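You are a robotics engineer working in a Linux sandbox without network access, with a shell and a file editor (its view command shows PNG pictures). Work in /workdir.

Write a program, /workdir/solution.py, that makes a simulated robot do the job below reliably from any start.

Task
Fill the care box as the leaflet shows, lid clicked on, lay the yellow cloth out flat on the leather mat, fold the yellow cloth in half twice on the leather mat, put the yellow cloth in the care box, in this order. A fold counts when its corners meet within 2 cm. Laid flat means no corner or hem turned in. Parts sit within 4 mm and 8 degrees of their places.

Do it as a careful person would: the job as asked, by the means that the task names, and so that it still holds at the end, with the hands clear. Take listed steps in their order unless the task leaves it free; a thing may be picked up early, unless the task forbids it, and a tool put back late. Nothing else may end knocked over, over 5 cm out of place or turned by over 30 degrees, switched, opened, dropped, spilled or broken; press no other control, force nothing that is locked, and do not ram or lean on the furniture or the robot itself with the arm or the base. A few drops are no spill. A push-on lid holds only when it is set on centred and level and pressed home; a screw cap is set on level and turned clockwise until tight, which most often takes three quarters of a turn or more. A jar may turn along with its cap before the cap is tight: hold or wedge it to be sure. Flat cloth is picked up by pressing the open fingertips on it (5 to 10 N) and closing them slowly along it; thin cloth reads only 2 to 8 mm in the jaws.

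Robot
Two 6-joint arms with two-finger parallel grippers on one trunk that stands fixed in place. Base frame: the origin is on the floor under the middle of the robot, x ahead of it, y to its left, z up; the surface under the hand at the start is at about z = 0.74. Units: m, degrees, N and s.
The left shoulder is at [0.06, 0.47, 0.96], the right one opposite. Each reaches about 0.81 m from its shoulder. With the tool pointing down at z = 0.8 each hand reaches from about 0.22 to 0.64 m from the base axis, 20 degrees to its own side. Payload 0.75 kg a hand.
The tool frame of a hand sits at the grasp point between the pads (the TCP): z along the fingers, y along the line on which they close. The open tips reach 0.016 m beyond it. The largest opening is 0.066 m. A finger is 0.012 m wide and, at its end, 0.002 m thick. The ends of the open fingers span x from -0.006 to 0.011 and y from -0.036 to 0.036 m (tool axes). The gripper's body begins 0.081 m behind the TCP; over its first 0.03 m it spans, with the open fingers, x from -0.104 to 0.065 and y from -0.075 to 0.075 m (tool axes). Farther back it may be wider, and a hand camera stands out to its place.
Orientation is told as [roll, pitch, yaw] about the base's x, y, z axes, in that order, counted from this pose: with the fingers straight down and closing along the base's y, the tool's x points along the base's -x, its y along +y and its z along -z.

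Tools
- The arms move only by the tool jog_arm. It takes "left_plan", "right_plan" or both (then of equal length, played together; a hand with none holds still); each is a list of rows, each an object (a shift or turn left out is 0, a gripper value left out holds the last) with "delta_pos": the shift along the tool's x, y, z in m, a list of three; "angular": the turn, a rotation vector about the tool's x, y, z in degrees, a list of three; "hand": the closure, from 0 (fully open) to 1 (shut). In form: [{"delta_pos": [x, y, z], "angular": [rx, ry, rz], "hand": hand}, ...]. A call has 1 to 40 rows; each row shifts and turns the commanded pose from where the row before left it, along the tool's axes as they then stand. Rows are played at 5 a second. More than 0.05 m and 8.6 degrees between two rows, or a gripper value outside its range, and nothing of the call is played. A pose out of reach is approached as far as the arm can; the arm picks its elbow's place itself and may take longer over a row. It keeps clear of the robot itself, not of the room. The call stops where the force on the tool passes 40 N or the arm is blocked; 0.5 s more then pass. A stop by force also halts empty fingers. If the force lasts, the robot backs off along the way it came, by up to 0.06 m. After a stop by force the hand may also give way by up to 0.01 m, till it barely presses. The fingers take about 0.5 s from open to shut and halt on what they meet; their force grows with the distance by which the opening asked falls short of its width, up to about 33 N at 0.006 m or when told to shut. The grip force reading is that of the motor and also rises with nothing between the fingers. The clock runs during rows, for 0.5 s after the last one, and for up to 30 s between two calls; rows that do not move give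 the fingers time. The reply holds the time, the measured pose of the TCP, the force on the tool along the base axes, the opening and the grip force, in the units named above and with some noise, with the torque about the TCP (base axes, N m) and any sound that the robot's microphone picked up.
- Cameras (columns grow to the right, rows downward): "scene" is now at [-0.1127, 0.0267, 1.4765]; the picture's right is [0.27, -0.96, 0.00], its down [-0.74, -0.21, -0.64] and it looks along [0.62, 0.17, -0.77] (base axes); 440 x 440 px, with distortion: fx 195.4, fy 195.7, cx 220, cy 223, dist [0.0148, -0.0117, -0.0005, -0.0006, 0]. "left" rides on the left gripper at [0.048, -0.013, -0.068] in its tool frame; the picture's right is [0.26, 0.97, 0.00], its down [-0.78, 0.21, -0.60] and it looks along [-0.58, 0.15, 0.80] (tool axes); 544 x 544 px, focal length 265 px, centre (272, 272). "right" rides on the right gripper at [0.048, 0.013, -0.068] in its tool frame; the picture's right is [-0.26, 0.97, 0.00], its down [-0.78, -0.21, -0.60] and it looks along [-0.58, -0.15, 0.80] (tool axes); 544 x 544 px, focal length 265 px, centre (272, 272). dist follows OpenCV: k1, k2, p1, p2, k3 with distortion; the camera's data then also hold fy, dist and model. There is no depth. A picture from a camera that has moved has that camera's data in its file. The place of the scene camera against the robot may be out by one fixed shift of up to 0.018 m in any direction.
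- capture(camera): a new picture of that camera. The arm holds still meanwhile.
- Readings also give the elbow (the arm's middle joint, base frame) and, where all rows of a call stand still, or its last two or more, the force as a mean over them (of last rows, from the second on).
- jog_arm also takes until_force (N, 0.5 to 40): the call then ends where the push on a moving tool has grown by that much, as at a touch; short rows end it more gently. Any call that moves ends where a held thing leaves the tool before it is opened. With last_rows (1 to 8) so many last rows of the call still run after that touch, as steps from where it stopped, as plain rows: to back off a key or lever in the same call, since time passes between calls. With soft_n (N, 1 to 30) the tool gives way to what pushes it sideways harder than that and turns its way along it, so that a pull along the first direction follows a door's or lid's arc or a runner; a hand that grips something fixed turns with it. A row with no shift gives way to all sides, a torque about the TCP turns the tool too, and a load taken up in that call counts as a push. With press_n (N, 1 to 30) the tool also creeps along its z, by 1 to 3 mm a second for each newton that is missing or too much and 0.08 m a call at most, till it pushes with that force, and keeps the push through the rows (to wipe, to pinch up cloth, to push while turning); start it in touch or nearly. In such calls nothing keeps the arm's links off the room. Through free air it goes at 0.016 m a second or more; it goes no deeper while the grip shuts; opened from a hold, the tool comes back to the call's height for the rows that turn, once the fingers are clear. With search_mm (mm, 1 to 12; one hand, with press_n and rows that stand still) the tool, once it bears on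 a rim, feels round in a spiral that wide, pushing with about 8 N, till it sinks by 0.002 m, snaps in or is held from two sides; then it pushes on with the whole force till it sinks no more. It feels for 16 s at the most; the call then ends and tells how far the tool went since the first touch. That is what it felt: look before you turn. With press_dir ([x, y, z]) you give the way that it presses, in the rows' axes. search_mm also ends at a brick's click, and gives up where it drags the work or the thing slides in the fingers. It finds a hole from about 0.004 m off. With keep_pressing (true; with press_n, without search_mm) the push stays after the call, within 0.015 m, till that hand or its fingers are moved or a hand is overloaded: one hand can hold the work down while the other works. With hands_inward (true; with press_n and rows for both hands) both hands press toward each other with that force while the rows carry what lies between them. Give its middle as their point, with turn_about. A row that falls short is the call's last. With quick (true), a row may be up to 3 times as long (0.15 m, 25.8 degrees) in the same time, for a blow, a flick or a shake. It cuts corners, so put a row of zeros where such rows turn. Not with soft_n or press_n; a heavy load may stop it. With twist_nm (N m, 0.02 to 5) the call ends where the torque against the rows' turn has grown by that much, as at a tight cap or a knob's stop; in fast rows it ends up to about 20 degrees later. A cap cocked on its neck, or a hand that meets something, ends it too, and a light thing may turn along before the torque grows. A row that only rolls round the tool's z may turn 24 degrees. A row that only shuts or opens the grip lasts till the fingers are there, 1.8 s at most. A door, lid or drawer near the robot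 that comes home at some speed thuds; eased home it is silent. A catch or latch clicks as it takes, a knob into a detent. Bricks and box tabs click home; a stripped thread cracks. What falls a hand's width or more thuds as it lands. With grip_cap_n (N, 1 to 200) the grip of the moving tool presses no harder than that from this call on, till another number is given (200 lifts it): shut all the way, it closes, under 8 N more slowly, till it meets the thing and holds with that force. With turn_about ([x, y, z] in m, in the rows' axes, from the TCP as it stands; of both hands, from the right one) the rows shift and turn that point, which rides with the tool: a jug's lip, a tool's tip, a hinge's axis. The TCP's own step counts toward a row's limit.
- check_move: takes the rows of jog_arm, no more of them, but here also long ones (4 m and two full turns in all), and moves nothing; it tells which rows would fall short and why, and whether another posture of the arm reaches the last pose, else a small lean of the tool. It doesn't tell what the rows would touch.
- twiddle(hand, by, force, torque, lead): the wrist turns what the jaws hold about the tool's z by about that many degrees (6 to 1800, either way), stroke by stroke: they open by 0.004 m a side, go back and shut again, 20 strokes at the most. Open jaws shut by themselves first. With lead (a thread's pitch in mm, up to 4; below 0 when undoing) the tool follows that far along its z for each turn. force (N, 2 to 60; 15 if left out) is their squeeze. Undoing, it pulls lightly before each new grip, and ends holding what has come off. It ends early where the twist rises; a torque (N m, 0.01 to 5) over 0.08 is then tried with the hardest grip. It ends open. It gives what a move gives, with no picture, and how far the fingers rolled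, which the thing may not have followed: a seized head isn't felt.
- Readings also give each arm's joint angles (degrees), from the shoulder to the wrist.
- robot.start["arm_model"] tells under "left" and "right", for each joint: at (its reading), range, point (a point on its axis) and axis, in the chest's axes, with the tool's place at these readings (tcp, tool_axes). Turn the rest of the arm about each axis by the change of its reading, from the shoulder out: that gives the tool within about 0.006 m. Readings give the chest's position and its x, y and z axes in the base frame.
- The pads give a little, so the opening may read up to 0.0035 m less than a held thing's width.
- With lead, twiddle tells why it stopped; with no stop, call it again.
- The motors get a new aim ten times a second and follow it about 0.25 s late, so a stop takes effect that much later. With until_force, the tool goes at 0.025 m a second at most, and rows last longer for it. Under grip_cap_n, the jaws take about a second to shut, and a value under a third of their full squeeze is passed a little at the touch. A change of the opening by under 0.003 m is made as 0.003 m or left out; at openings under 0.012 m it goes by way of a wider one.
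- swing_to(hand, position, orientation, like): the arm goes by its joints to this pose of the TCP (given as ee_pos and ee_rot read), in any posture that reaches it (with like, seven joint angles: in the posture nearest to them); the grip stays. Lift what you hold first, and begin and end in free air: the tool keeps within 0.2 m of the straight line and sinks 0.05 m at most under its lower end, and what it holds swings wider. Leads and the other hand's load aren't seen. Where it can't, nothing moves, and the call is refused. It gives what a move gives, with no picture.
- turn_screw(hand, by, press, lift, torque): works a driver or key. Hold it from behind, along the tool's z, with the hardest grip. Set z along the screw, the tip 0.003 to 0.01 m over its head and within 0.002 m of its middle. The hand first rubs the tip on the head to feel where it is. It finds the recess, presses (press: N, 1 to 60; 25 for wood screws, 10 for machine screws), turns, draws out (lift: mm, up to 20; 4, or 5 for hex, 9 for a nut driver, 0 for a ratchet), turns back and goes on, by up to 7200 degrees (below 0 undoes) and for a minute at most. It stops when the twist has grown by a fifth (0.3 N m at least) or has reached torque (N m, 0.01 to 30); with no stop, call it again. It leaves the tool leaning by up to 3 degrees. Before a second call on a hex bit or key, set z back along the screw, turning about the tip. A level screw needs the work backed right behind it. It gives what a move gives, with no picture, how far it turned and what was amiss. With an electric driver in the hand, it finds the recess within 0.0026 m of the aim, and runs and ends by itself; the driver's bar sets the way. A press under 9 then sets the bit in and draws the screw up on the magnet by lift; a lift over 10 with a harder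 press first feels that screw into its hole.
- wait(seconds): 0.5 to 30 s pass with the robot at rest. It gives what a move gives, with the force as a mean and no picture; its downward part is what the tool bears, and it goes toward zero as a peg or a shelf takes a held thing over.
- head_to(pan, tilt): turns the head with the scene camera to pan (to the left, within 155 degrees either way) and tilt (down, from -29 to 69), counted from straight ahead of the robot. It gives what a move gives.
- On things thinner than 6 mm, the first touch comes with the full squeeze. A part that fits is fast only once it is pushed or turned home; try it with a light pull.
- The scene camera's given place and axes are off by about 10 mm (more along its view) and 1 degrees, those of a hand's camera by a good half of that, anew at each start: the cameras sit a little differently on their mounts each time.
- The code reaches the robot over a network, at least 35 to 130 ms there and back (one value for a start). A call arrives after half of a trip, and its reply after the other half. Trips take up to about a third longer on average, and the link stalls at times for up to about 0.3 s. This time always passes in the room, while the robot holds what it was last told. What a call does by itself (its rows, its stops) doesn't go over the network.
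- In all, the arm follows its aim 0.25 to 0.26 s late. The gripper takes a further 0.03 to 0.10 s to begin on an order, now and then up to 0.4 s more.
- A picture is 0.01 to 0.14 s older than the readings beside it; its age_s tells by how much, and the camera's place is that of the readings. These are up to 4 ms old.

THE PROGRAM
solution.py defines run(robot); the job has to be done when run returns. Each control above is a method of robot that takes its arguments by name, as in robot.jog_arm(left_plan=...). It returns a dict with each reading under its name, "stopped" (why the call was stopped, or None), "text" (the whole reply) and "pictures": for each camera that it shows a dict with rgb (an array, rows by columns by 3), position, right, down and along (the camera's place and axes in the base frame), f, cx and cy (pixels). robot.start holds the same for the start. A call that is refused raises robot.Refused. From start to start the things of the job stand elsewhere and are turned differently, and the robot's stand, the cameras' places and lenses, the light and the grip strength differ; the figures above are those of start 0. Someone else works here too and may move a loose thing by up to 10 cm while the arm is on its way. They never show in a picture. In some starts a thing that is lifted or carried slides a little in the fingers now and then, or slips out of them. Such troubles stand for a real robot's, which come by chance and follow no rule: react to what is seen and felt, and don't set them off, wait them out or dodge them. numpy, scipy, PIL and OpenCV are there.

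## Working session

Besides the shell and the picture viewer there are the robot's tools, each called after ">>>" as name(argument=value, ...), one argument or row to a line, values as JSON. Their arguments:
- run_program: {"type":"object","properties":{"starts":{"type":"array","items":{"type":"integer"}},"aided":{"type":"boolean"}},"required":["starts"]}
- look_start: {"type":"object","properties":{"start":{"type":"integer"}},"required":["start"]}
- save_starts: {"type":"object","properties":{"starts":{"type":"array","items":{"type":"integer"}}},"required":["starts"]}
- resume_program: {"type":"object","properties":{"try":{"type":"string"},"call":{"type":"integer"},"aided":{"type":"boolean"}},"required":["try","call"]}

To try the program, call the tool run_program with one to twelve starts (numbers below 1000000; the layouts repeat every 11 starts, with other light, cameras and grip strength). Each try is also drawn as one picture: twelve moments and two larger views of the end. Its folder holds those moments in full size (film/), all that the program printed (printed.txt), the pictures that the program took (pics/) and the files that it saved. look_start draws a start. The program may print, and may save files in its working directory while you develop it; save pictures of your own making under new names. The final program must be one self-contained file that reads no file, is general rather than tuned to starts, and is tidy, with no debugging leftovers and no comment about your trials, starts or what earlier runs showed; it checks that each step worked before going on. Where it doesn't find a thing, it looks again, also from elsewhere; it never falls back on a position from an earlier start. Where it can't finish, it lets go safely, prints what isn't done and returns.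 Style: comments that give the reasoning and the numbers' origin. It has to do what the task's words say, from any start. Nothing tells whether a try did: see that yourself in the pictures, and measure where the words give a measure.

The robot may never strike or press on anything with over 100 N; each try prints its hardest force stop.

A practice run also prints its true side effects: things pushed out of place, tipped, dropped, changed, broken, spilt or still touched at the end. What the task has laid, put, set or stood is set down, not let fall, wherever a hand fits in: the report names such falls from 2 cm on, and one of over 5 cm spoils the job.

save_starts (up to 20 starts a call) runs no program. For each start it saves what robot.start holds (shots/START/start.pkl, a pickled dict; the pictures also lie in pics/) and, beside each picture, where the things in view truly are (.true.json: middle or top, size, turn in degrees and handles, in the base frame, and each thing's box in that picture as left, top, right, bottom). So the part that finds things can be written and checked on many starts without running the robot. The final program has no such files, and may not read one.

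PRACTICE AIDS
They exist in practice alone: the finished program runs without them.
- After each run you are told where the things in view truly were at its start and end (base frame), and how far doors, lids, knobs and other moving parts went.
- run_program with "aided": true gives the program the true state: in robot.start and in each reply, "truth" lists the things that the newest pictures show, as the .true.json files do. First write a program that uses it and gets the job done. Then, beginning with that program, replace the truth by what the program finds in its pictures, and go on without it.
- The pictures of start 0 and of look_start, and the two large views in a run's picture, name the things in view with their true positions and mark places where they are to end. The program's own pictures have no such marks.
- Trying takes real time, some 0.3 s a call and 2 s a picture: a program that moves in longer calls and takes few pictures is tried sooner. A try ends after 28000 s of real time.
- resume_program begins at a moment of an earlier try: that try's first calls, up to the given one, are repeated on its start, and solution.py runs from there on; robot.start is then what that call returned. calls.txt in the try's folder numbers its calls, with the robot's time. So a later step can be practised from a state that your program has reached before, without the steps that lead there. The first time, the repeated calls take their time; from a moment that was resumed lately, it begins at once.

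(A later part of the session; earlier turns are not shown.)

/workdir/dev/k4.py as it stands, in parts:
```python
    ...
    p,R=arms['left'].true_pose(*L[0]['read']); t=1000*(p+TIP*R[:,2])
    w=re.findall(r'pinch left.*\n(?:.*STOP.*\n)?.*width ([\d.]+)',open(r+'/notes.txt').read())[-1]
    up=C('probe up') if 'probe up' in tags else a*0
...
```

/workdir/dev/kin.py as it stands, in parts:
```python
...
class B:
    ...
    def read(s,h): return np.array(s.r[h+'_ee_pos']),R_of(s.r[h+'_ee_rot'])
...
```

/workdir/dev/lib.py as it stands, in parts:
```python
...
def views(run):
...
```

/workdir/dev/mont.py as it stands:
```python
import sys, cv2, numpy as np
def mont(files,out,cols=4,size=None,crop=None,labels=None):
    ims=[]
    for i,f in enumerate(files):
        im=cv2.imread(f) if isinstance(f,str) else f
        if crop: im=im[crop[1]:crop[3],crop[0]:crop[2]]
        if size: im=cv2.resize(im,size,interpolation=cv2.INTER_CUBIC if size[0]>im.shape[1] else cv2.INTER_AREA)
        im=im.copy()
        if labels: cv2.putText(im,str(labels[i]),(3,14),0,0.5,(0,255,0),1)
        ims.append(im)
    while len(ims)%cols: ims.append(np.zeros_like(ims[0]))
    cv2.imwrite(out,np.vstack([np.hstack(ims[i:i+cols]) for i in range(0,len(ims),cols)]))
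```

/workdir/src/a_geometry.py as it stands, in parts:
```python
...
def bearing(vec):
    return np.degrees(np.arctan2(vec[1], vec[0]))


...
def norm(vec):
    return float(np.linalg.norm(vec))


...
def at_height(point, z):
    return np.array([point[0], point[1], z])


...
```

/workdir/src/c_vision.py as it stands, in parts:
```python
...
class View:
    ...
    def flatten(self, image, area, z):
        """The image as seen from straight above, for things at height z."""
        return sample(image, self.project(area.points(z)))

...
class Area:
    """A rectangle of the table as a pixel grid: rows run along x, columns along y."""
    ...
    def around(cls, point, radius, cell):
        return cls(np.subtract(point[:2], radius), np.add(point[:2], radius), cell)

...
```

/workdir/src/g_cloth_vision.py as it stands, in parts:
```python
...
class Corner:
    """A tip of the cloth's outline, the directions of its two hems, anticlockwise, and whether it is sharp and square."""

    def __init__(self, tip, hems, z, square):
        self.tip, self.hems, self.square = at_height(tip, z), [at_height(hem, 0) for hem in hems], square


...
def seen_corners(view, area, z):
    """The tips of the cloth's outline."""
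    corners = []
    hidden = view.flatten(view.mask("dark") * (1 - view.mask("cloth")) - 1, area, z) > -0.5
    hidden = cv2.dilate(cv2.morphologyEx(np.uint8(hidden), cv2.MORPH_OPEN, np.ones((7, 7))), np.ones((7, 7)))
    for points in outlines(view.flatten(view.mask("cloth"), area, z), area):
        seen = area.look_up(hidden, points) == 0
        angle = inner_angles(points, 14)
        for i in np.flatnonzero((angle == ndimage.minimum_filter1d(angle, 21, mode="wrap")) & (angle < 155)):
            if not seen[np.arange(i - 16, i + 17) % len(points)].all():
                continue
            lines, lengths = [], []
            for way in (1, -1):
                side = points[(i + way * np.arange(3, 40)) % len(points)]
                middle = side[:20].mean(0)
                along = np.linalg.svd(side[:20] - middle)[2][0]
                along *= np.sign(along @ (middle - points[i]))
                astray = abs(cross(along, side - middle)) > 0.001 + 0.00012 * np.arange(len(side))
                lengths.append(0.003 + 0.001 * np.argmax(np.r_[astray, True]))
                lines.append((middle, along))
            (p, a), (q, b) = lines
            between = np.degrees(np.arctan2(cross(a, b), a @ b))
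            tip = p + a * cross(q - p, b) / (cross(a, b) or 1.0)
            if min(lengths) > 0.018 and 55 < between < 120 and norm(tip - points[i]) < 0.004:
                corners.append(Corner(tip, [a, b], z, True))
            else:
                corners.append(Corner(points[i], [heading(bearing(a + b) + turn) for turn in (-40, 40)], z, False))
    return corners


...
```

View /workdir/dev/m.png

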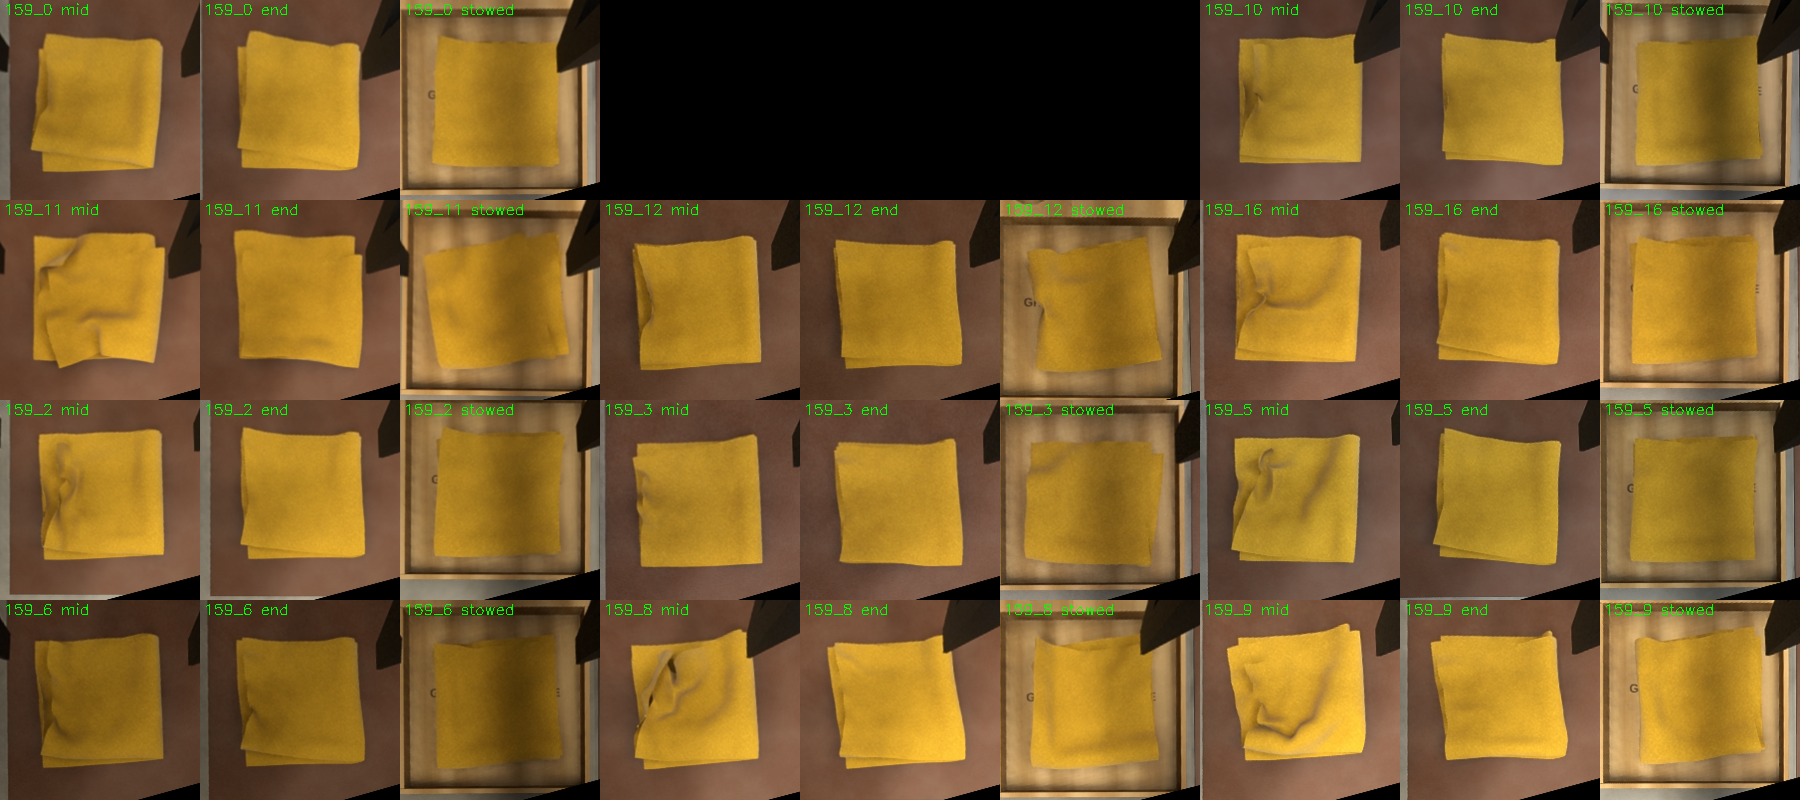

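View /workdir/runs/159_start1/film.png

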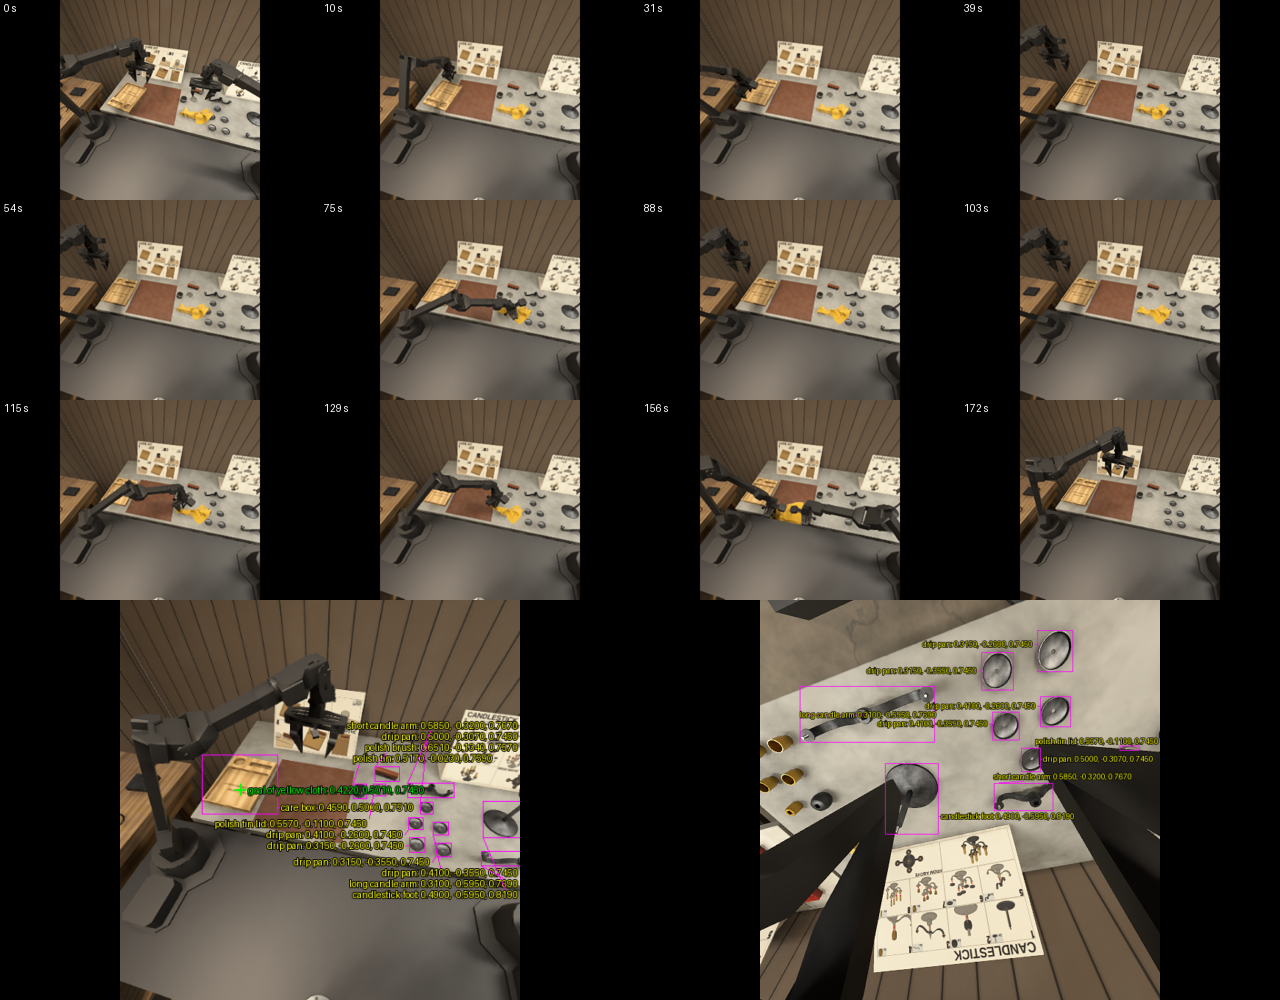

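```bash
cd /workdir; for r in 155 158 159; do echo RUN $r; for d in $(ls -d runs/${r}_start* | sort -t t -k3 -n); do echo -n "${d##*start}: "; awk '/yaws/{exit} /take|pinch|width/{print}' $d/notes.txt | sed 's/, /,/g; s/  */ /g; s/^[0-9]* //; s/\.0\([],]\)/\1/g; s/True//; s/width /w/; s/take //; s/pinch [a-z]* //' | cut -c1-60 | tr '\n' '|' | cut -c1-230; echo; done; done; cat > dev/tk.py <<'E'
import sys; sys.path.insert(0,'/workdir/dev')
from lib import *
ims=[];lab=[]
for n in sys.argv[1].split(','):
    d,V=views(n); idx=[i for i,p in enumerate(d['pics']) if 'close_look' in p['tag'] and p['cam']=='left'][:2]
    for i in idx:
        v=V(i); c=np.array([0.34,-0.15+0.05*('start8' in n)]); A=Area(c-0.09,c+0.09,0.18/360)
        ims.append(np.clip(v.flatten(v.rgb,A,0.743),0,255).astype(np.uint8)[::-1,::-1,::-1].copy()); lab.append(n+' '+str(d['pics'][i]['n']))
mont(ims,'/workdir/dev/m.png',cols=4,size=(360,360),labels=lab)
E
python3 dev/tk.py 159_start1,159_start5,159_start2,159_start9
```

```text
RUN 155
0: left [319,-147]  [23,-79]|[ 1. -3.1 -0.3] 31 0|w0.0018|right [458,-228]  [116,-160]|[ 5.7 0.3 -2.1] 0 0|w0.002|

1: left [326,-145]  [23,-78]|[ 1.9 -4.1 0. ] 31 0|w0.0018|right [465,-183]  [124,-151]|[ 1.2 0.8 -3.6] 0 0|w0.002|

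2: left [325,-151]  [23,-79]|[ 0.9 -3.5 0.8] 33 0|w0.0019|right [478,-232]  [121,-152]|[ 3.1 1.2 -2.4] 0 0|w0.0022|

3: left [320,-148]  [22,-79]|[ 0.5 -4.1 4.8] 31 0|w0.0019|right [468,-219]  [124,-150]|[ 1.6 -0.4 -0.3] 0 0|w0.0023|

5: left [326,-147]  [24,-79]|[ 3.1 -2. 3. ] 32 0|w0.0|left [294,-182]  [45,-59]|[ 0.7 -4.7 1.5] 39 0|w0.0022|right [478,-224]  [130,-143]|[ 1.2 -0. -1.9] 0 0|w0.0018|

6: left [322,-149]  [22,-78]|[ 1.7 -4.8 -0.3] 32 0|w0.002|right [474,-226]  [121,-152]|[ 1.7 0.6 -2.7] 0 0|w0.0022|

8: left [322,-96]  [23,-78]|[ 0.2 -3.6 1.8] 18 0|w0.0|left [290,-131]  [46,-58]|[ 4.3 -5.1 0.7] 21 0|w0.002|right [477,-169]  [135,-139]|[ 2.6 -0.3 0.7] 0 0|w0.002|

9: left [325,-150]  [22,-79]|[ 2.8 -4.4 1.7] 33 0|w0.002|right [473,-238]  [120,-153]|[ 2. 2.6 -2. ] 0 0|w0.002|

10: left [324,-149]  [21,-79]|[ 1.8 -4. -0.3] 32 0|w0.0|left [297,-168]  [36,-65]|[ 4.5 -5.1 -1.7] 33 0|w0.0024|right [479,-230]  [131,-142]|[ 0.3 0.4 -2.5] 0 0|w0.0022|

11: left [319,-146]  [22,-79]|[ 1.4 -4.5 -0.3] 31 0|w0.0023|right [464,-231]  [114,-160]|[ 1.8 0.3 -1.6] 0 0|w0.0023|

12: 
16: left [325,-147]  [22,-79]|[ 2. -4. 2.4] 32 0|w0.0019|right [471,-225]  [117,-157]|[ 1.7 -0.5 -1.7] 0 0|w0.0022|

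RUN 158
0: left [319,-147]  [23,-79]|[ 1.7 -2.7 -0.3] 31 0|w0.0|left [286,-183]  [47,-58]|[ 2.6 -5.6 -2.3] 39 0|w0.0022|right [473,-222]  [135,-139]|[ 3.8 2.4 -2.4] 0 0|w0.002|

1: left [326,-145]  [23,-79]|[ 2.6 -4.5 0.4] 31 0|w0.0|left [293,-182]  [47,-57]|[ 2.6 -6.1 -0.8] 40 0|w0.0022|right [478,-217]  [136,-136]|[ 0.4 -0.3 -4. ] 0 0|w0.0018|

2: left [326,-151]  [23,-79]|[ 2.1 -4.9 1.2] 33 0|w0.0|left [291,-196]  [53,-51]|left [291,-195]  [52,-51]|

3: left [320,-148]  [23,-79]|[ 1.3 -4.7 4.9] 31 0|w0.0019|right [468,-227]  [117,-157]|[ 1.4 0.8 -0.1] 0 0|w0.0023|

5: left [326,-147]  [22,-79]|[ 0.5 -6.1 2.9] 32 0|w0.0079|right [463,-225]  [119,-160]|[ 0.7 1.5 -2.1] 0 0|w0.0022|

6: left [322,-149]  [22,-78]|[ 1.9 -5.3 -0. ] 32 0|w0.002|right [469,-234]  [117,-157]|[ 2. 1.2 -2.4] 0 0|w0.0018|

8: left [322,-96]  [23,-79]|[ 0.8 -4.7 2.2] 18 0|w0.002|right [470,-171]  [125,-156]|[3.9 0.5 0.8] 0 0|w0.002|

9: left [325,-150]  [23,-79]|[ 2.8 -6. 1.7] 33 0|w0.002|right [464,-238]  [117,-160]|[ 2.9 2.8 -2. ] 0 0|w0.002|

10: left [324,-149]  [20,-79]|[ 1.9 -4.9 -0.1] 33 0|w0.0026|right [475,-228]  [125,-148]|[ 1.2 0.3 -2.4] 0 0|w0.0021|

11: left [319,-146]  [22,-79]|[ 2.8 -4.4 -0.6] 31 0|w0.0|left [293,-168]  [35,-69]|[ 1.8 -5.4 -2.5] 33 0|w0.0023|right [463,-243]  [114,-160]|[ 6. 1.9 -1.5] 0 0|w0.0019|

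12: left [325,-146]  [24,-78]|[ 0.4 -3.9 -0.3] 31 0|w0.0|left [293,-179]  [45,-58]|[ 2.1 -5.4 -1.9] 38 0|w0.002|right [474,-227]  [127,-145]|[ 2.3 3.2 -3.5] 0 0|w0.002|

16: left [325,-147]  [23,-79]|[ 0.8 -4.6 2.6] 32 0|w0.0019|right [473,-227]  [119,-160]|[ 0.9 0.8 -1.3] 0 0|w0.0026|

RUN 159
0: left [319,-147]  [22,-79]|[ 0.9 -4.5 -0.4] 31 0|w0.0018|right [459,-227]  [116,-159]|[ 3.8 2. -2.1] 0 0|w0.0018|

1: left [325,-145]  [24,-78]|[ 0.7 -3.6 0.4] 31 0|w0.0|left [293,-189]  [54,-51]|left [293,-190]  [53,-51]|left [352,-12]  [-33,-104]|[-2.8 1. -1.9] 17 1|w0.0048|right [282,-145]  [-49,55]|[ 1.2 1.4 -3.2] 0 0|w0.002|

2: left [325,-151]  [23,-79]|[ 1.8 -3.2 0.7] 33 0|w0.0|left [290,-189]  [49,-56]|[ 2.1 -5.8 -0.2] 43 0|w0.0022|right [474,-230]  [129,-145]|[ 0.3 -1.4 -2.6] 0 0|w0.0021|

3: left [320,-148]  [23,-79]|[ 1.3 -5.3 4.9] 31 0|w0.0019|right [474,-230]  [122,-152]|[ 0.6 0.9 -0.2] 0 0|w0.0023|

5: left [326,-147]  [22,-79]|[ 1.9 -3.4 2.9] 32 0|w0.0|left [289,-160]  [32,-71]|[ 2.3 -6. 1.2] 30 0|w0.0022|right [454,-246]  [111,-163]|[5.2 0.7 4.6] 0 0|w0.0047|

6: left [322,-149]  [23,-79]|[ 2.3 -3. -0.2] 32 0|w0.002|right [471,-226]  [119,-155]|[ 2.5 1.1 -2.5] 0 0|w0.0018|

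8: left [322,-96]  [23,-79]|[ 1.1 -4.7 2.3] 18 0|w0.0023|right [463,-182]  [120,-168]|[1.7 0.1 0.5] 0 0|w0.0023|

9: left [324,-150]  [22,-79]|[ 0.3 -6. 1.7] 33 0|w0.002|right [464,-236]  [119,-157]|[ 2.1 2.4 -1.8] 0 0|w0.002|

10: left [324,-149]  [22,-79]|[ 1.5 -3.9 -0. ] 32 0|w0.0019|right [472,-226]  [122,-151]|[ 0.5 0.4 -2.3] 0 0|w0.0021|

11: left [319,-146]  [22,-79]|[ 2.4 -5.4 -0.5] 31 0|w0.0|left [297,-167]  [34,-70]|[ 2.4 -4.9 -1.9] 33 0|w0.0|left [281,-176]  [35,-69]|[ 4.2 -5.9 -2. ] 36 0|w0.0019|right [466,-224]  [137,-140]|[ 1.7 -0. -1.7] 0 0|w0.0023|

12: left [325,-146]  [24,-78]|[ 1.5 -5.4 -0.1] 31 0|w0.002|right [479,-237]  [122,-153]|[ 1.3 0.3 -3.5] 0 0|w0.002|

16: left [325,-146]  [22,-79]|[ 1.1 -6.8 2.7] 32 0|w0.0019|right [475,-222]  [122,-152]|[ 1.9 0.4 -1.6] 0 0|w0.0022|
```

View /workdir/dev/m.png

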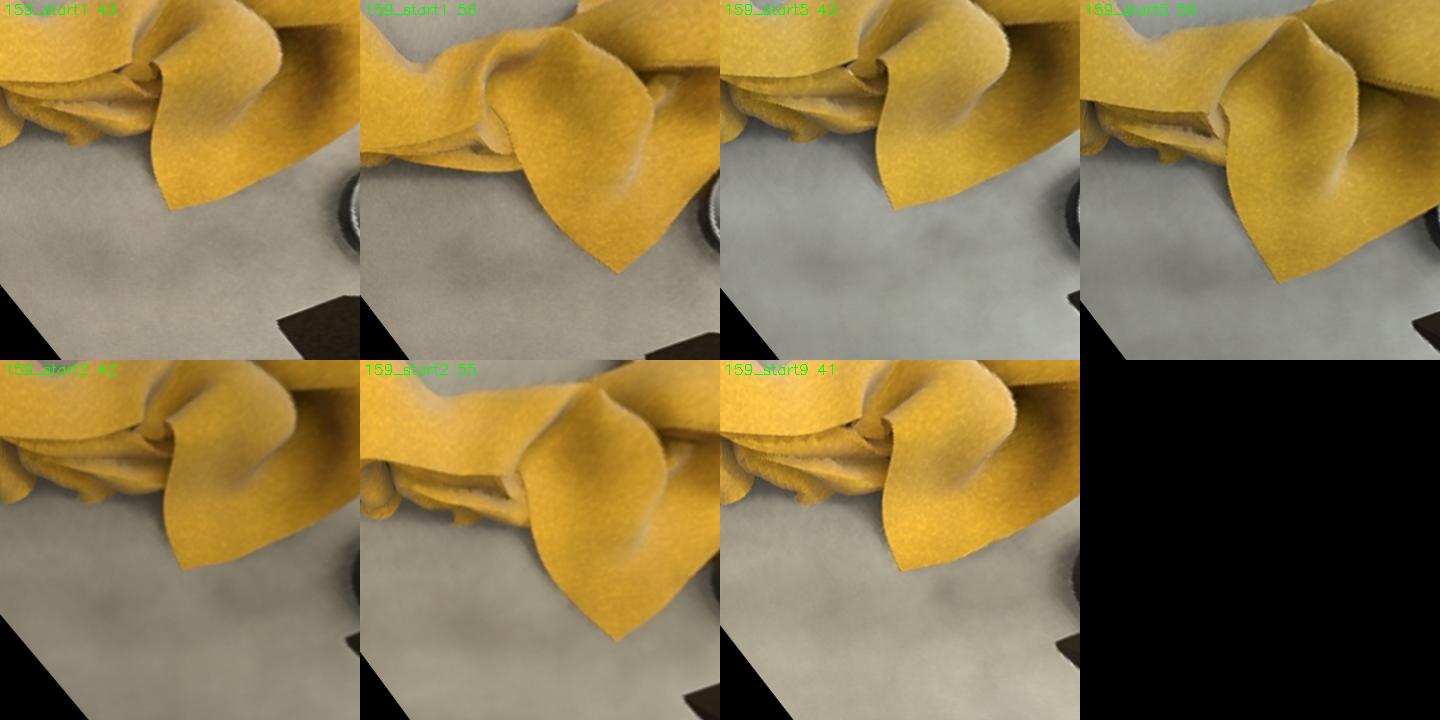

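```bash
cd /workdir; ls runs/159_start1/film runs/159_start5/film | tr '\n' ' '; sed -n 104,122p runs/159_start1/calls.txt | cut -c1-110; python3 - <<'E'
import sys; sys.path.insert(0,'/workdir/dev')
from lib import *
d,V=views('159_start1')
for p in d['pics']:
    c=[o for o in p['truth'] or [] if o['name']=='yellow cloth']
    if c and p['n']>70: print(p['n'],p['cam'],(1000*np.array(c[0]['own_corners'])).round().astype(int).tolist())
fs=sorted(glob.glob('runs/159_start1/film/*'))
ims=[cv2.imread(f) for f in fs[9:11]]
d5,V5=views('159_start5')
idx=[i for i,p in enumerate(d5['pics']) if 'close_look' in p['tag'] and p['cam']=='right'][:1]
ims+= [d5['pics'][i]['rgb'][...,::-1].copy() for i in idx]
idx=[i for i,p in enumerate(d['pics']) if 'close_look' in p['tag'] and p['cam']=='right'][:1]
ims+= [d['pics'][i]['rgb'][...,::-1].copy() for i in idx]
ims[1]=ims[1][ims[1].shape[0]//5:ims[1].shape[0]*3//5, ims[1].shape[1]//5:ims[1].shape[1]*3//5+40]
mont(ims[1:],'/workdir/dev/m.png',cols=3,size=(450,450),labels=['a','b','c'])
E
```

```text
runs/159_start1/film: 00_0s.png 01_10s.png 02_31s.png 03_39s.png 04_54s.png 05_75s.png 06_88s.png 07_103s.png 08_115s.png 09_129s.png 10_156s.png 11_172s.png  runs/159_start5/film: 00_0s.png 01_32s.png 02_73s.png 03_95s.png 04_137s.png 05_191s.png 06_262s.png 07_334s.png 08_421s.png 09_448s.png 10_454s.png 11_471s.png 104 137.5 s jog_arm
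105 141.6 s jog_arm
106 147.6 s jog_arm
107 153.6 s jog_arm
108 155.7 s jog_arm
109 157.2 s jog_arm
110 158.6 s jog_arm
111 162.2 s jog_arm
112 164.3 s jog_arm
113 165.3 s jog_arm
114 165.3 s capture
115 169.1 s jog_arm
116 170.1 s jog_arm
117 170.1 s capture
118 170.9 s jog_arm
119 171.7 s jog_arm
120 172.4 s jog_arm
73 right [[344, -15, 741], [352, -131, 741], [476, -223, 741], [285, -195, 741]]
77 left [[344, -15, 741], [352, -131, 741], [476, -223, 741], [285, -195, 741]]
80 left [[344, -15, 741], [352, -131, 741], [476, -223, 741], [285, -195, 741]]
99 right [[356, 6, 764], [351, -73, 741], [466, -185, 741], [279, -147, 741]]
114 left [[277, 360, 16], [272, 312, 23], [341, 47, 1], [361, 120, 5]]
117 left [[277, 360, 16], [272, 312, 23], [341, 47, 1], [361, 120, 5]]
```

View /workdir/dev/m.png

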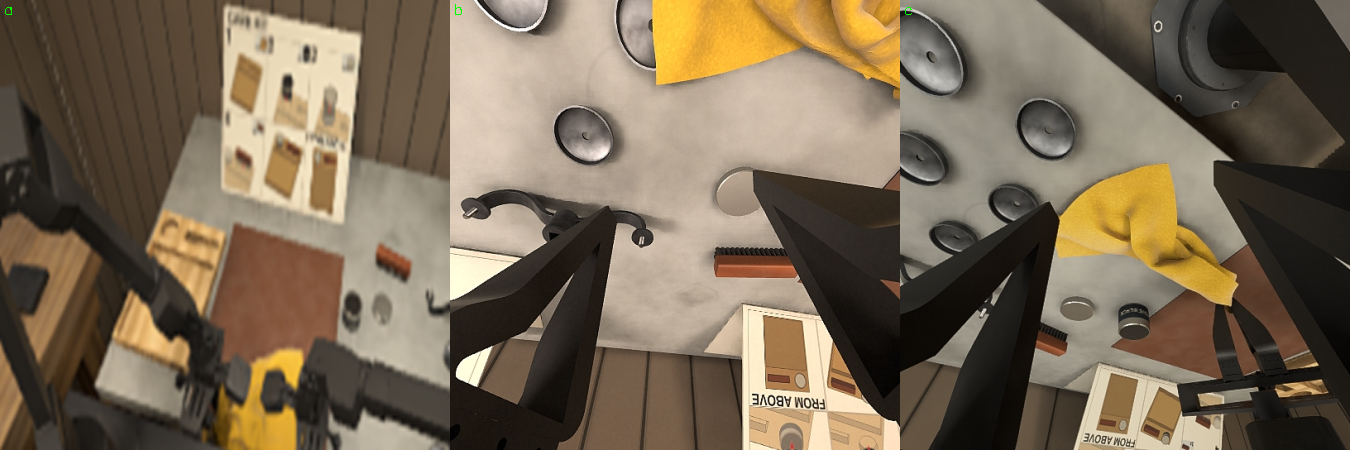

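```bash
cd /workdir; for s in 0 3 9 11 6 12; do echo "== $s"; awk '/P end/{f=1} f' runs/159_start$s/notes.txt | grep -v 'pinch' | sed 's/, /,/g; s/  */ /g; s/^[0-9]* //; s/TRUE.*//' | cut -c1-90; done; python3 dev/k5.py 159 turned,stow 8 220
```

```text
== 0
P end A [461,332] D [-3,-1] B [18,-14,0] C [18,-15,1] 757
spun 0.251 [129,160,135,144] [198,205] [100,122,110,110] [412,210] -7 
spun 0.251 [129,161,135,144] [198,205] [101,122,110,108] [413,209] 0 
P turned A [490,139] D [-1,2] B [-14,-19,0] C [-15,-19,1] 756
width 0.0053
P shut A [513,146] D [-2,3] B [-10,-19,0] C [-10,-19,1] 777
P in A [488,198] D [-1,2] B [-11,-17,0] C [-11,-17,1] 806
P in A [470,295] D [-1,3] B [-9,-12,1] C [-9,-12,2] 813
P in A [477,358] D [-4,3] B [-3,-2,1] C [-3,-2,3] 813
P in A [469,412] D [-6,-1] B [-2,-2,1] C [-4,-2,2] 794
stowed 0.248 [142,141,146,149] [203,206] [100,99,99,103] [394,488] -5 
stowed 0.250 [142,142,149,150] [206,206] [99,100,95,104] [411,500] 0 
P stowed A [488,426] D [-5,-2] B [-2,-2,1] C [-4,-2,2] 766
== 3
P end A [463,326] D [-3,-3] B [-11,4,1] C [-7,1,1] 758
spun 0.244 [139,144,143,148] [198,208] [96,105,97,102] [415,216] 0 
P turned A [490,136] D [-3,3] B [4,10,2] C [-3,0,1] 759
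width 0.0049
P shut A [502,132] D [-3,2] B [4,10,2] C [-3,0,1] 772
P in A [481,189] D [-3,2] B [3,12,2] C [-3,4,1] 806
P in A [469,288] D [-2,2] B [8,15,1] C [4,8,1] 811
P in A [476,355] D [-5,1] B [7,15,10] C [4,12,9] 807
P in A [471,411] D [-5,0] B [7,17,1] C [5,12,1] 786
stowed 0.253 [137,150,133,151] [201,203] [95,114,109,112] [400,496] -2 
stowed 0.258 [133,158,137,150] [205,205] [95,132,100,106] [409,503] -2 
P stowed A [472,412] D [-5,1] B [13,19,0] C [12,16,1] 762
== 9
P end A [467,336] D [-2,-9] B [-9,11,2] C [-15,6,2] 760
spun 0.241 [141,138,143,146] [193,209] [102,112,95,107] [415,212] -7 
spun 0.242 [143,139,143,145] [194,209] [98,110,94,107] [411,209] 10 
spun 0.241 [143,139,142,145] [193,209] [101,111,94,108] [409,209] -10 
spun 0.242 [143,139,143,146] [194,208] [99,113,94,107] [412,207] 3 
P turned A [482,136] D [-9,2] B [11,9,2] C [5,14,2] 760
width 0.0088
P shut A [491,129] D [-9,2] B [10,10,2] C [5,15,2] 770
P in A [481,192] D [-9,2] B [10,10,1] C [4,18,1] 800
P in A [482,308] D [-9,1] B [10,10,1] C [3,18,2] 806
P in A [480,371] D [-8,1] B [11,6,15] C [6,17,17] 803
P in A [477,422] D [-9,0] B [10,9,1] C [6,21,1] 783
stowed 0.246 [145,139,145,150] [200,210] [95,110,92,98] [409,494] 3 
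P stowed A [476,422] D [-8,-1] B [11,9,1] C [8,21,1] 764
== 11
P end A [481,323] D [-4,-18] B [3,1,5] C [-20,-11,10] 759
spun 0.254 [142,151,142,154] [197,219] [112,93,99,100] [414,214] -7 
spun 0.254 [141,151,142,154] [197,219] [115,95,97,99] [412,210] 1 
P turned A [495,139] D [-18,3] B [1,-3,4] C [-14,18,10] 759
width 0.0072
P shut A [517,141] D [-19,-1] B [1,-3,4] C [-17,19,9] 775
P in A [502,198] D [-16,-3] B [0,3,4] C [-7,35,7] 811
P in A [500,310] D [-16,-3] B [1,3,3] C [-5,36,6] 814
P in A [501,381] D [-16,-5] B [1,7,7] C [-2,44,-3] 811
P in A [495,431] D [-16,-4] B [1,5,3] C [-1,42,9] 788
stowed 0.264 [144,161,133,153] [208,210] [100,98,105,113] [413,505] 8 
P stowed A [495,431] D [-16,-4] B [1,5,3] C [-1,41,9] 765
== 6
P end A [455,341] D [-5,0] B [4,-1,1] C [7,-8,1] 763
spun 0.247 [140,149,140,144] [197,209] [104,105,111,104] [417,211] -1 
P turned A [490,137] D [0,5] B [-2,-4,2] C [-11,-9,1] 762
width 0.0061
P shut A [496,130] D [0,5] B [-1,-4,1] C [-10,-9,1] 771
P in A [493,203] D [-1,5] B [-1,-2,2] C [-9,-7,2] 802
P in A [494,314] D [-1,5] B [-1,-1,2] C [-8,-7,2] 806
P in A [492,375] D [-3,2] B [-1,-2,4] C [-6,-4,2] 804
P in A [489,434] D [-3,1] B [0,0,2] C [-6,-2,2] 784
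stowed 0.245 [144,142,146,147] [201,209] [101,94,99,100] [408,502] 4 
P stowed A [489,433] D [-3,1] B [0,0,2] C [-6,-2,2] 761
== 12
P end A [458,326] D [-1,-3] B [8,-4,3] C [8,-5,4] 757
spun 0.244 [141,152,136,144] [195,210] [98,93,113,101] [420,212] -4 
P turned A [491,130] D [-3,1] B [-5,-8,4] C [-8,-9,4] 757
width 0.0022
P shut A [511,133] D [-4,2] B [-5,-8,5] C [-8,-9,5] 774
P in A [509,207] D [-4,0] B [-3,-8,4] C [-6,-8,5] 809
P in A [510,313] D [-4,0] B [-2,-6,4] C [-4,-5,5] 811
P in A [511,375] D [-7,-4] B [-2,-5,3] C [-3,-4,4] 809
P in A [511,435] D [-8,-6] B [-2,-4,5] C [-3,-2,6] 789
stowed 0.237 [146,140,139,151] [203,204] [93,92,107,98] [420,497] 7 
P stowed A [511,435] D [-8,-7] B [-2,-5,5] C [-4,-3,6] 775
```

View /workdir/dev/m.png

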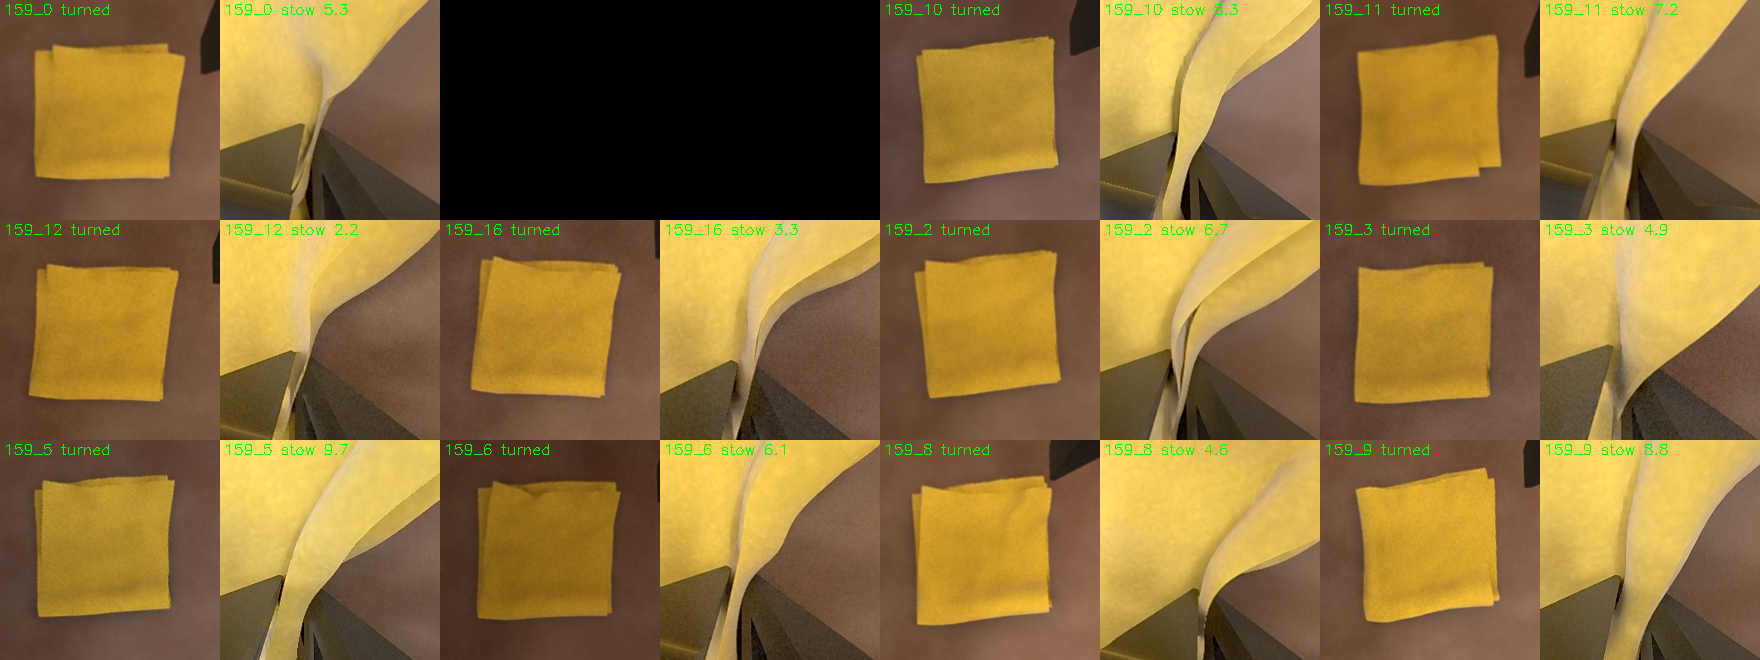

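```bash
cd /workdir; for s in 0 2 3 5 6 8 9 10 11 12 16; do echo -n "== $s "; awk '/P once/{f=1} /P end/{print; exit} f' runs/159_start$s/notes.txt | grep -v 'pin \|laid\|twice' | sed 's/, /,/g; s/  */ /g; s/^[0-9]* //; s/TRUE.*//; s/^P //; s/D \[[-0-9,]*\] //; s/ 7[0-9][0-9]$//; s/width /w/; s/pinch left//' | cut -c1-70 | tr '\n' '|'; echo; done; python3 dev/k5.py 159 Wlanded 6 300
```

```text
== 0 once A [458,327] CB [-1,-5]| [-2.4 2.5 -0.1] 4 2|w0.003|shut A [459,330] CB [-6,-5]|landed A [458,339] B [-6,-82,21] C [-9,-85,20]|EDGE 15.9 -0.5|mid A [458,339] B [17,-9,1] C [13,-11,2]|end A [461,332] B [18,-14,0] C [18,-15,1]|
== 2 once A [456,326] CB [2,0]| [-0.2 0.7 0.2] 4 0|w0.0024|shut A [456,326] CB [-10,0]|landed A [451,339] B [-10,-84,13] C [-17,-80,14]|EDGE 15.4 1.6|mid A [451,339] B [2,-1,3] C [-20,-31,29]|end A [453,339] B [5,-3,4] C [10,-5,6]|
== 3 once A [452,333] CB [3,-4]| [0.2 0.3 0.9] 4 0|w0.0027|shut A [454,333] CB [-11,-1]|landed A [465,337] B [-47,-91,44] C [-61,-86,27]|EDGE 9.4 -0.9|mid A [465,337] B [-18,4,4] C [-21,2,4]|end A [463,326] B [-11,4,1] C [-7,1,1]|
== 5 once A [458,323] CB [0,2]| [ 1.8 -1.3 0.2] 4 0|w0.0022|shut A [458,323] CB [-15,5]|landed A [461,332] B [-26,-69,44] C [-29,-69,16]|EDGE 13.0 -2.0|mid A [461,332] B [-4,8,5] C [-24,-41,27]|end A [458,315] B [0,4,2] C [5,-1,4]|
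== 6 once A [457,328] CB [2,-2]| [-0.1 -0.1 -0.7] 4 0|w0.0023|shut A [457,328] CB [0,-2]|landed A [449,341] B [-7,-82,8] C [-7,-80,8]|EDGE 12.8 4.4|mid A [450,341] B [0,-2,5] C [-7,-25,22]|end A [455,341] B [4,-1,1] C [7,-8,1]|
== 8 once A [457,361] CB [0,1]| [ 1.8 -0.7 -0.1] 4 2|w0.0055|shut A [457,361] CB [-1,0]|landed A [452,367] B [-6,-71,12] C [-9,-51,4]|EDGE 3.8 5.7|mid A [452,368] B [-22,-58,30] C [-15,-42,0]|end A [447,340] B [-4,6,3] C [3,-2,1]|
== 9 once A [451,329] CB [-11,-10]| [1.7 1.2 0.4] 4 1|w0.002|shut A [451,331] CB [-15,-5]|landed A [457,332] B [-36,-81,13] C [-41,-75,14]|EDGE 6.4 2.0|mid A [457,332] B [-13,12,1] C [-38,-12,17]|end A [467,336] B [-9,11,2] C [-15,6,2]|
== 10 once A [467,324] CB [0,-2]| [ 0.3 -3. -1.8] 4 2|w0.0032|shut A [467,323] CB [-6,-1]|landed A [467,319] B [-22,-71,27] C [-36,-72,36]|EDGE -2.4 0.8|mid A [467,319] B [-1,-4,1] C [-9,-17,6]|end A [472,316] B [4,-4,0] C [5,-5,1]|
== 11 once A [467,318] CB [-35,-13]| [-1.7 0.3 -0.7] 4 0|w0.0023|shut A [469,315] CB [-41,9]|landed A [472,320] B [-62,-83,1] C [-65,-53,24]|EDGE 3.3 4.0|mid A [471,320] B [-49,-43,38] C [-45,-21,15]|end A [481,323] B [3,1,5] C [-20,-11,10]|
== 12 once A [462,326] CB [-3,-6]| [ 1.7 -1.3 -1.5] 4 0|w0.003|shut A [462,326] CB [-8,-6]|landed A [453,327] B [-5,-69,19] C [-9,-71,16]|EDGE -1.5 3.9|mid A [453,327] B [1,-6,11] C [-3,-10,16]|end A [458,326] B [8,-4,3] C [8,-5,4]|
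== 16 once A [464,320] CB [-1,-2]| [0.1 1.2 0.6] 4 0|w0.0019|shut A [465,319] CB [-8,-1]|landed A [463,332] B [-5,-74,13] C [-20,-78,21]|EDGE 14.2 1.7|mid A [463,332] B [0,-3,0] C [-17,-12,1]|end A [463,324] B [2,-3,2] C [5,-6,2]|
```

View /workdir/dev/m.png

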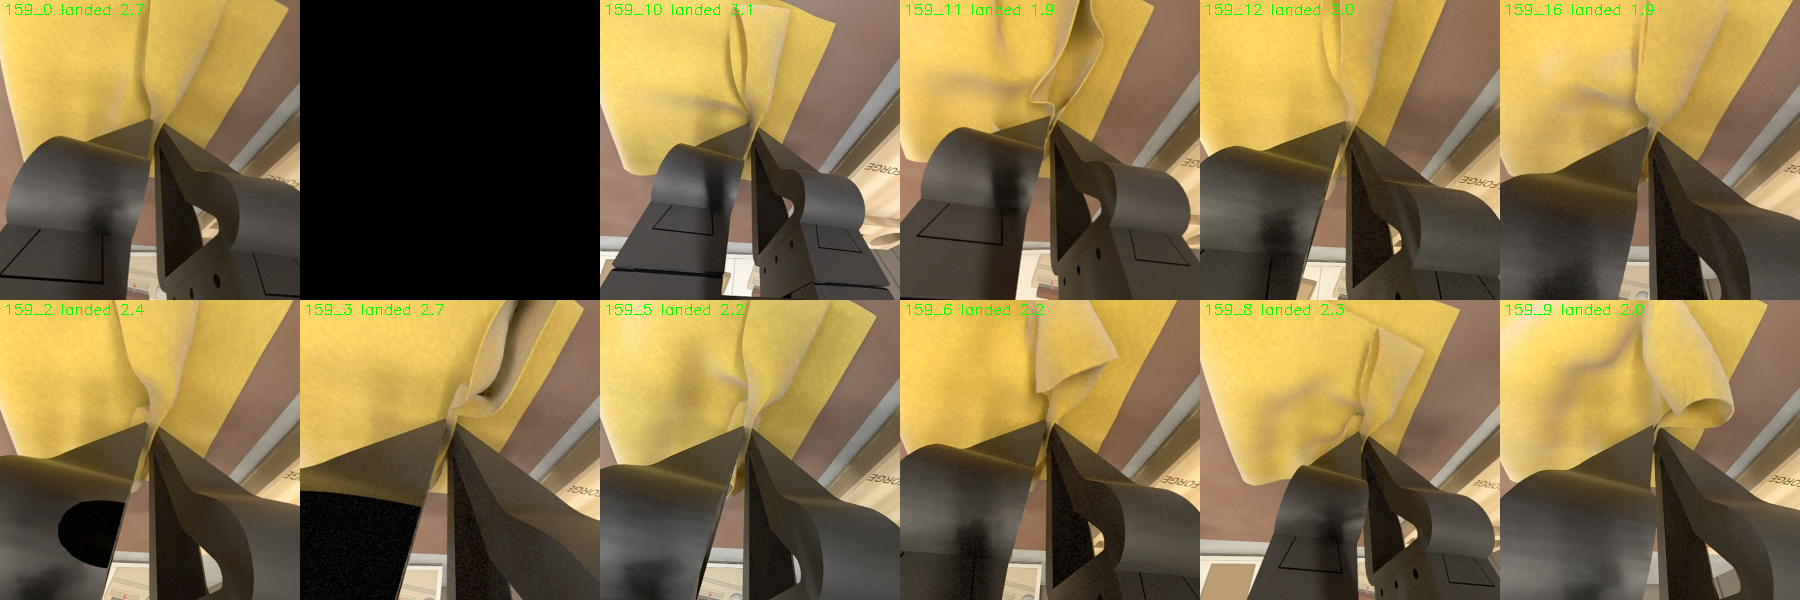

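```bash
cd /workdir; cp src/i_cloth.py dev/i_cloth_159.py; python3 - <<'E'
p='src/g_cloth_vision.py'; s=open(p).read()
s=s.replace('''    """A tip of the cloth's outline, the directions of its two hems, anticlockwise, and whether it is sharp and square."""

    def __init__(self, tip, hems, z, square):
        self.tip, self.hems, self.square = at_height(tip, z), [at_height(hem, 0) for hem in hems], square
''','''    """A tip of the cloth's outline, the directions of its two hems, anticlockwise, and how far they run straight."""

    def __init__(self, tip, hems, z, lengths):
        self.tip, self.hems, self.lengths = at_height(tip, z), [at_height(hem, 0) for hem in hems], lengths
        self.square = min(lengths) > 0
''')
s=s.replace("Corner(tip, [a, b], z, True)","Corner(tip, [a, b], z, lengths)").replace("for turn in (-40, 40)], z, False)","for turn in (-40, 40)], z, [0, 0])")
open(p,'w').write(s)
E
cat > dev/o1.py <<'E'
import sys; sys.path.insert(0,'/workdir/dev')
from lib import *
for r in sorted(glob.glob('/workdir/runs/159_*')):
    n=r.split('/')[-1]; d,V=views(n); out=[]
    for cam,c in (('left',[0.322,-0.148,0.743]),('right',[0.47,-0.23,0.743])):
        i=[i for i,p in enumerate(d['pics']) if 'close_look' in p['tag'] and p['cam']==cam][0]; c=np.array(c)+[0,0.05*(n=='159_start8'),0]
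        cs=sorted(seen_corners(V(i),Area.around(c,0.12,0.0007),0.743),key=lambda k:norm(k.tip-c))
        out+=[[round(bearing(h)) for h in cs[0].hems],np.round(cs[0].lengths,3)]
    print(n,*out)
E
python3 dev/o1.py; grep -h -A6 'taut' runs/159_start{9,11,3,0}/notes.txt | cut -c1-130
```

```text
159_start0 [-79, 23] [0.04  0.038] [117, -158] [0.04 0.04]
159_start1 [-78, 23] [0.04  0.037] [132, -137] [0.04  0.035]
159_start10 [-79, 21] [0.04  0.037] [123, -151] [0.04 0.04]
159_start11 [-79, 22] [0.04  0.039] [135, -140] [0.04 0.04]
159_start12 [-78, 24] [0.04 0.04] [122, -152] [0.04 0.04]
159_start16 [-79, 23] [0.04  0.039] [122, -153] [0.04 0.04]
159_start2 [-79, 22] [0.04 0.04] [129, -145] [0.04 0.04]
159_start3 [-79, 23] [0.04  0.039] [122, -152] [0.04 0.04]
159_start5 [-79, 22] [0.04  0.039] [111, -164] [0.04 0.04]
159_start6 [-79, 23] [0.04 0.04] [119, -155] [0.04 0.04]
159_start8 [-79, 23] [0.04 0.04] [119, -168] [0.04  0.037]
159_start9 [-79, 21] [0.04 0.04] [119, -157] [0.04 0.04]
111 taut 0.957 [283, 291, 288, 284] [405, 406] [103, 108, 97, 108] [440, 179] 0 TRUE 0.96 z749 [406, 407]
125    pinch left [-0.3 -1.9  0.8] 0 1
126    width 0.002
146    pinch right [1.6 0.3 0.7] 24 2
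147    width 0.002
149    P up A [431, 334] D [-3, -7] CB [-24, -9] 910
151    q [[-37, 17, -17], [-6, 22, -28]] [749, 754]
--
135 taut 0.969 [272, 295, 294, 287] [408, 404] [102, 119, 95, 102] [435, 175] -1 TRUE 0.98 z748 [408, 413]
154    pinch left [ 3.7 -1.4  1. ] 0 2
155 STOP 155 in row 6 (left hand): the held thing left the tool
156    width 0.0019
163    pinch right [1.2 0.9 1.1] 24 0
164    width 0.0019
166    P up A [459, 330] D [-15, -11] CB [-36, -20] 909
--
107 taut 0.977 [285, 294, 291, 290] [411, 410] [104, 103, 98, 104] [430, 179] 0 TRUE 0.97 z750 [414, 410]
124    pinch left [-4.1  0.1  0.3] 0 2
125    width 0.0019
139    pinch right [1.3 0.4 1.7] 24 1
140    width 0.0019
142    P up A [431, 329] D [-1, -4] CB [-24, -5] 908
145    q [[-37, 13, -11], [-5, 21, -24]] [748, 751]
--
109 taut 0.954 [283, 289, 290, 284] [402, 408] [103, 108, 97, 103] [435, 177] 0 TRUE 0.96 z750 [405, 408]
125    pinch left [-3.1  0.1  1.7] 0 2
126    width 0.002
140    pinch right [1.1 1.5 0.2] 24 1
141 STOP 141 in row 6 (right hand): the held thing left the tool
142    width 0.0018
144    P up A [442, 327] D [-3, 0] CB [-32, -4] 917
```

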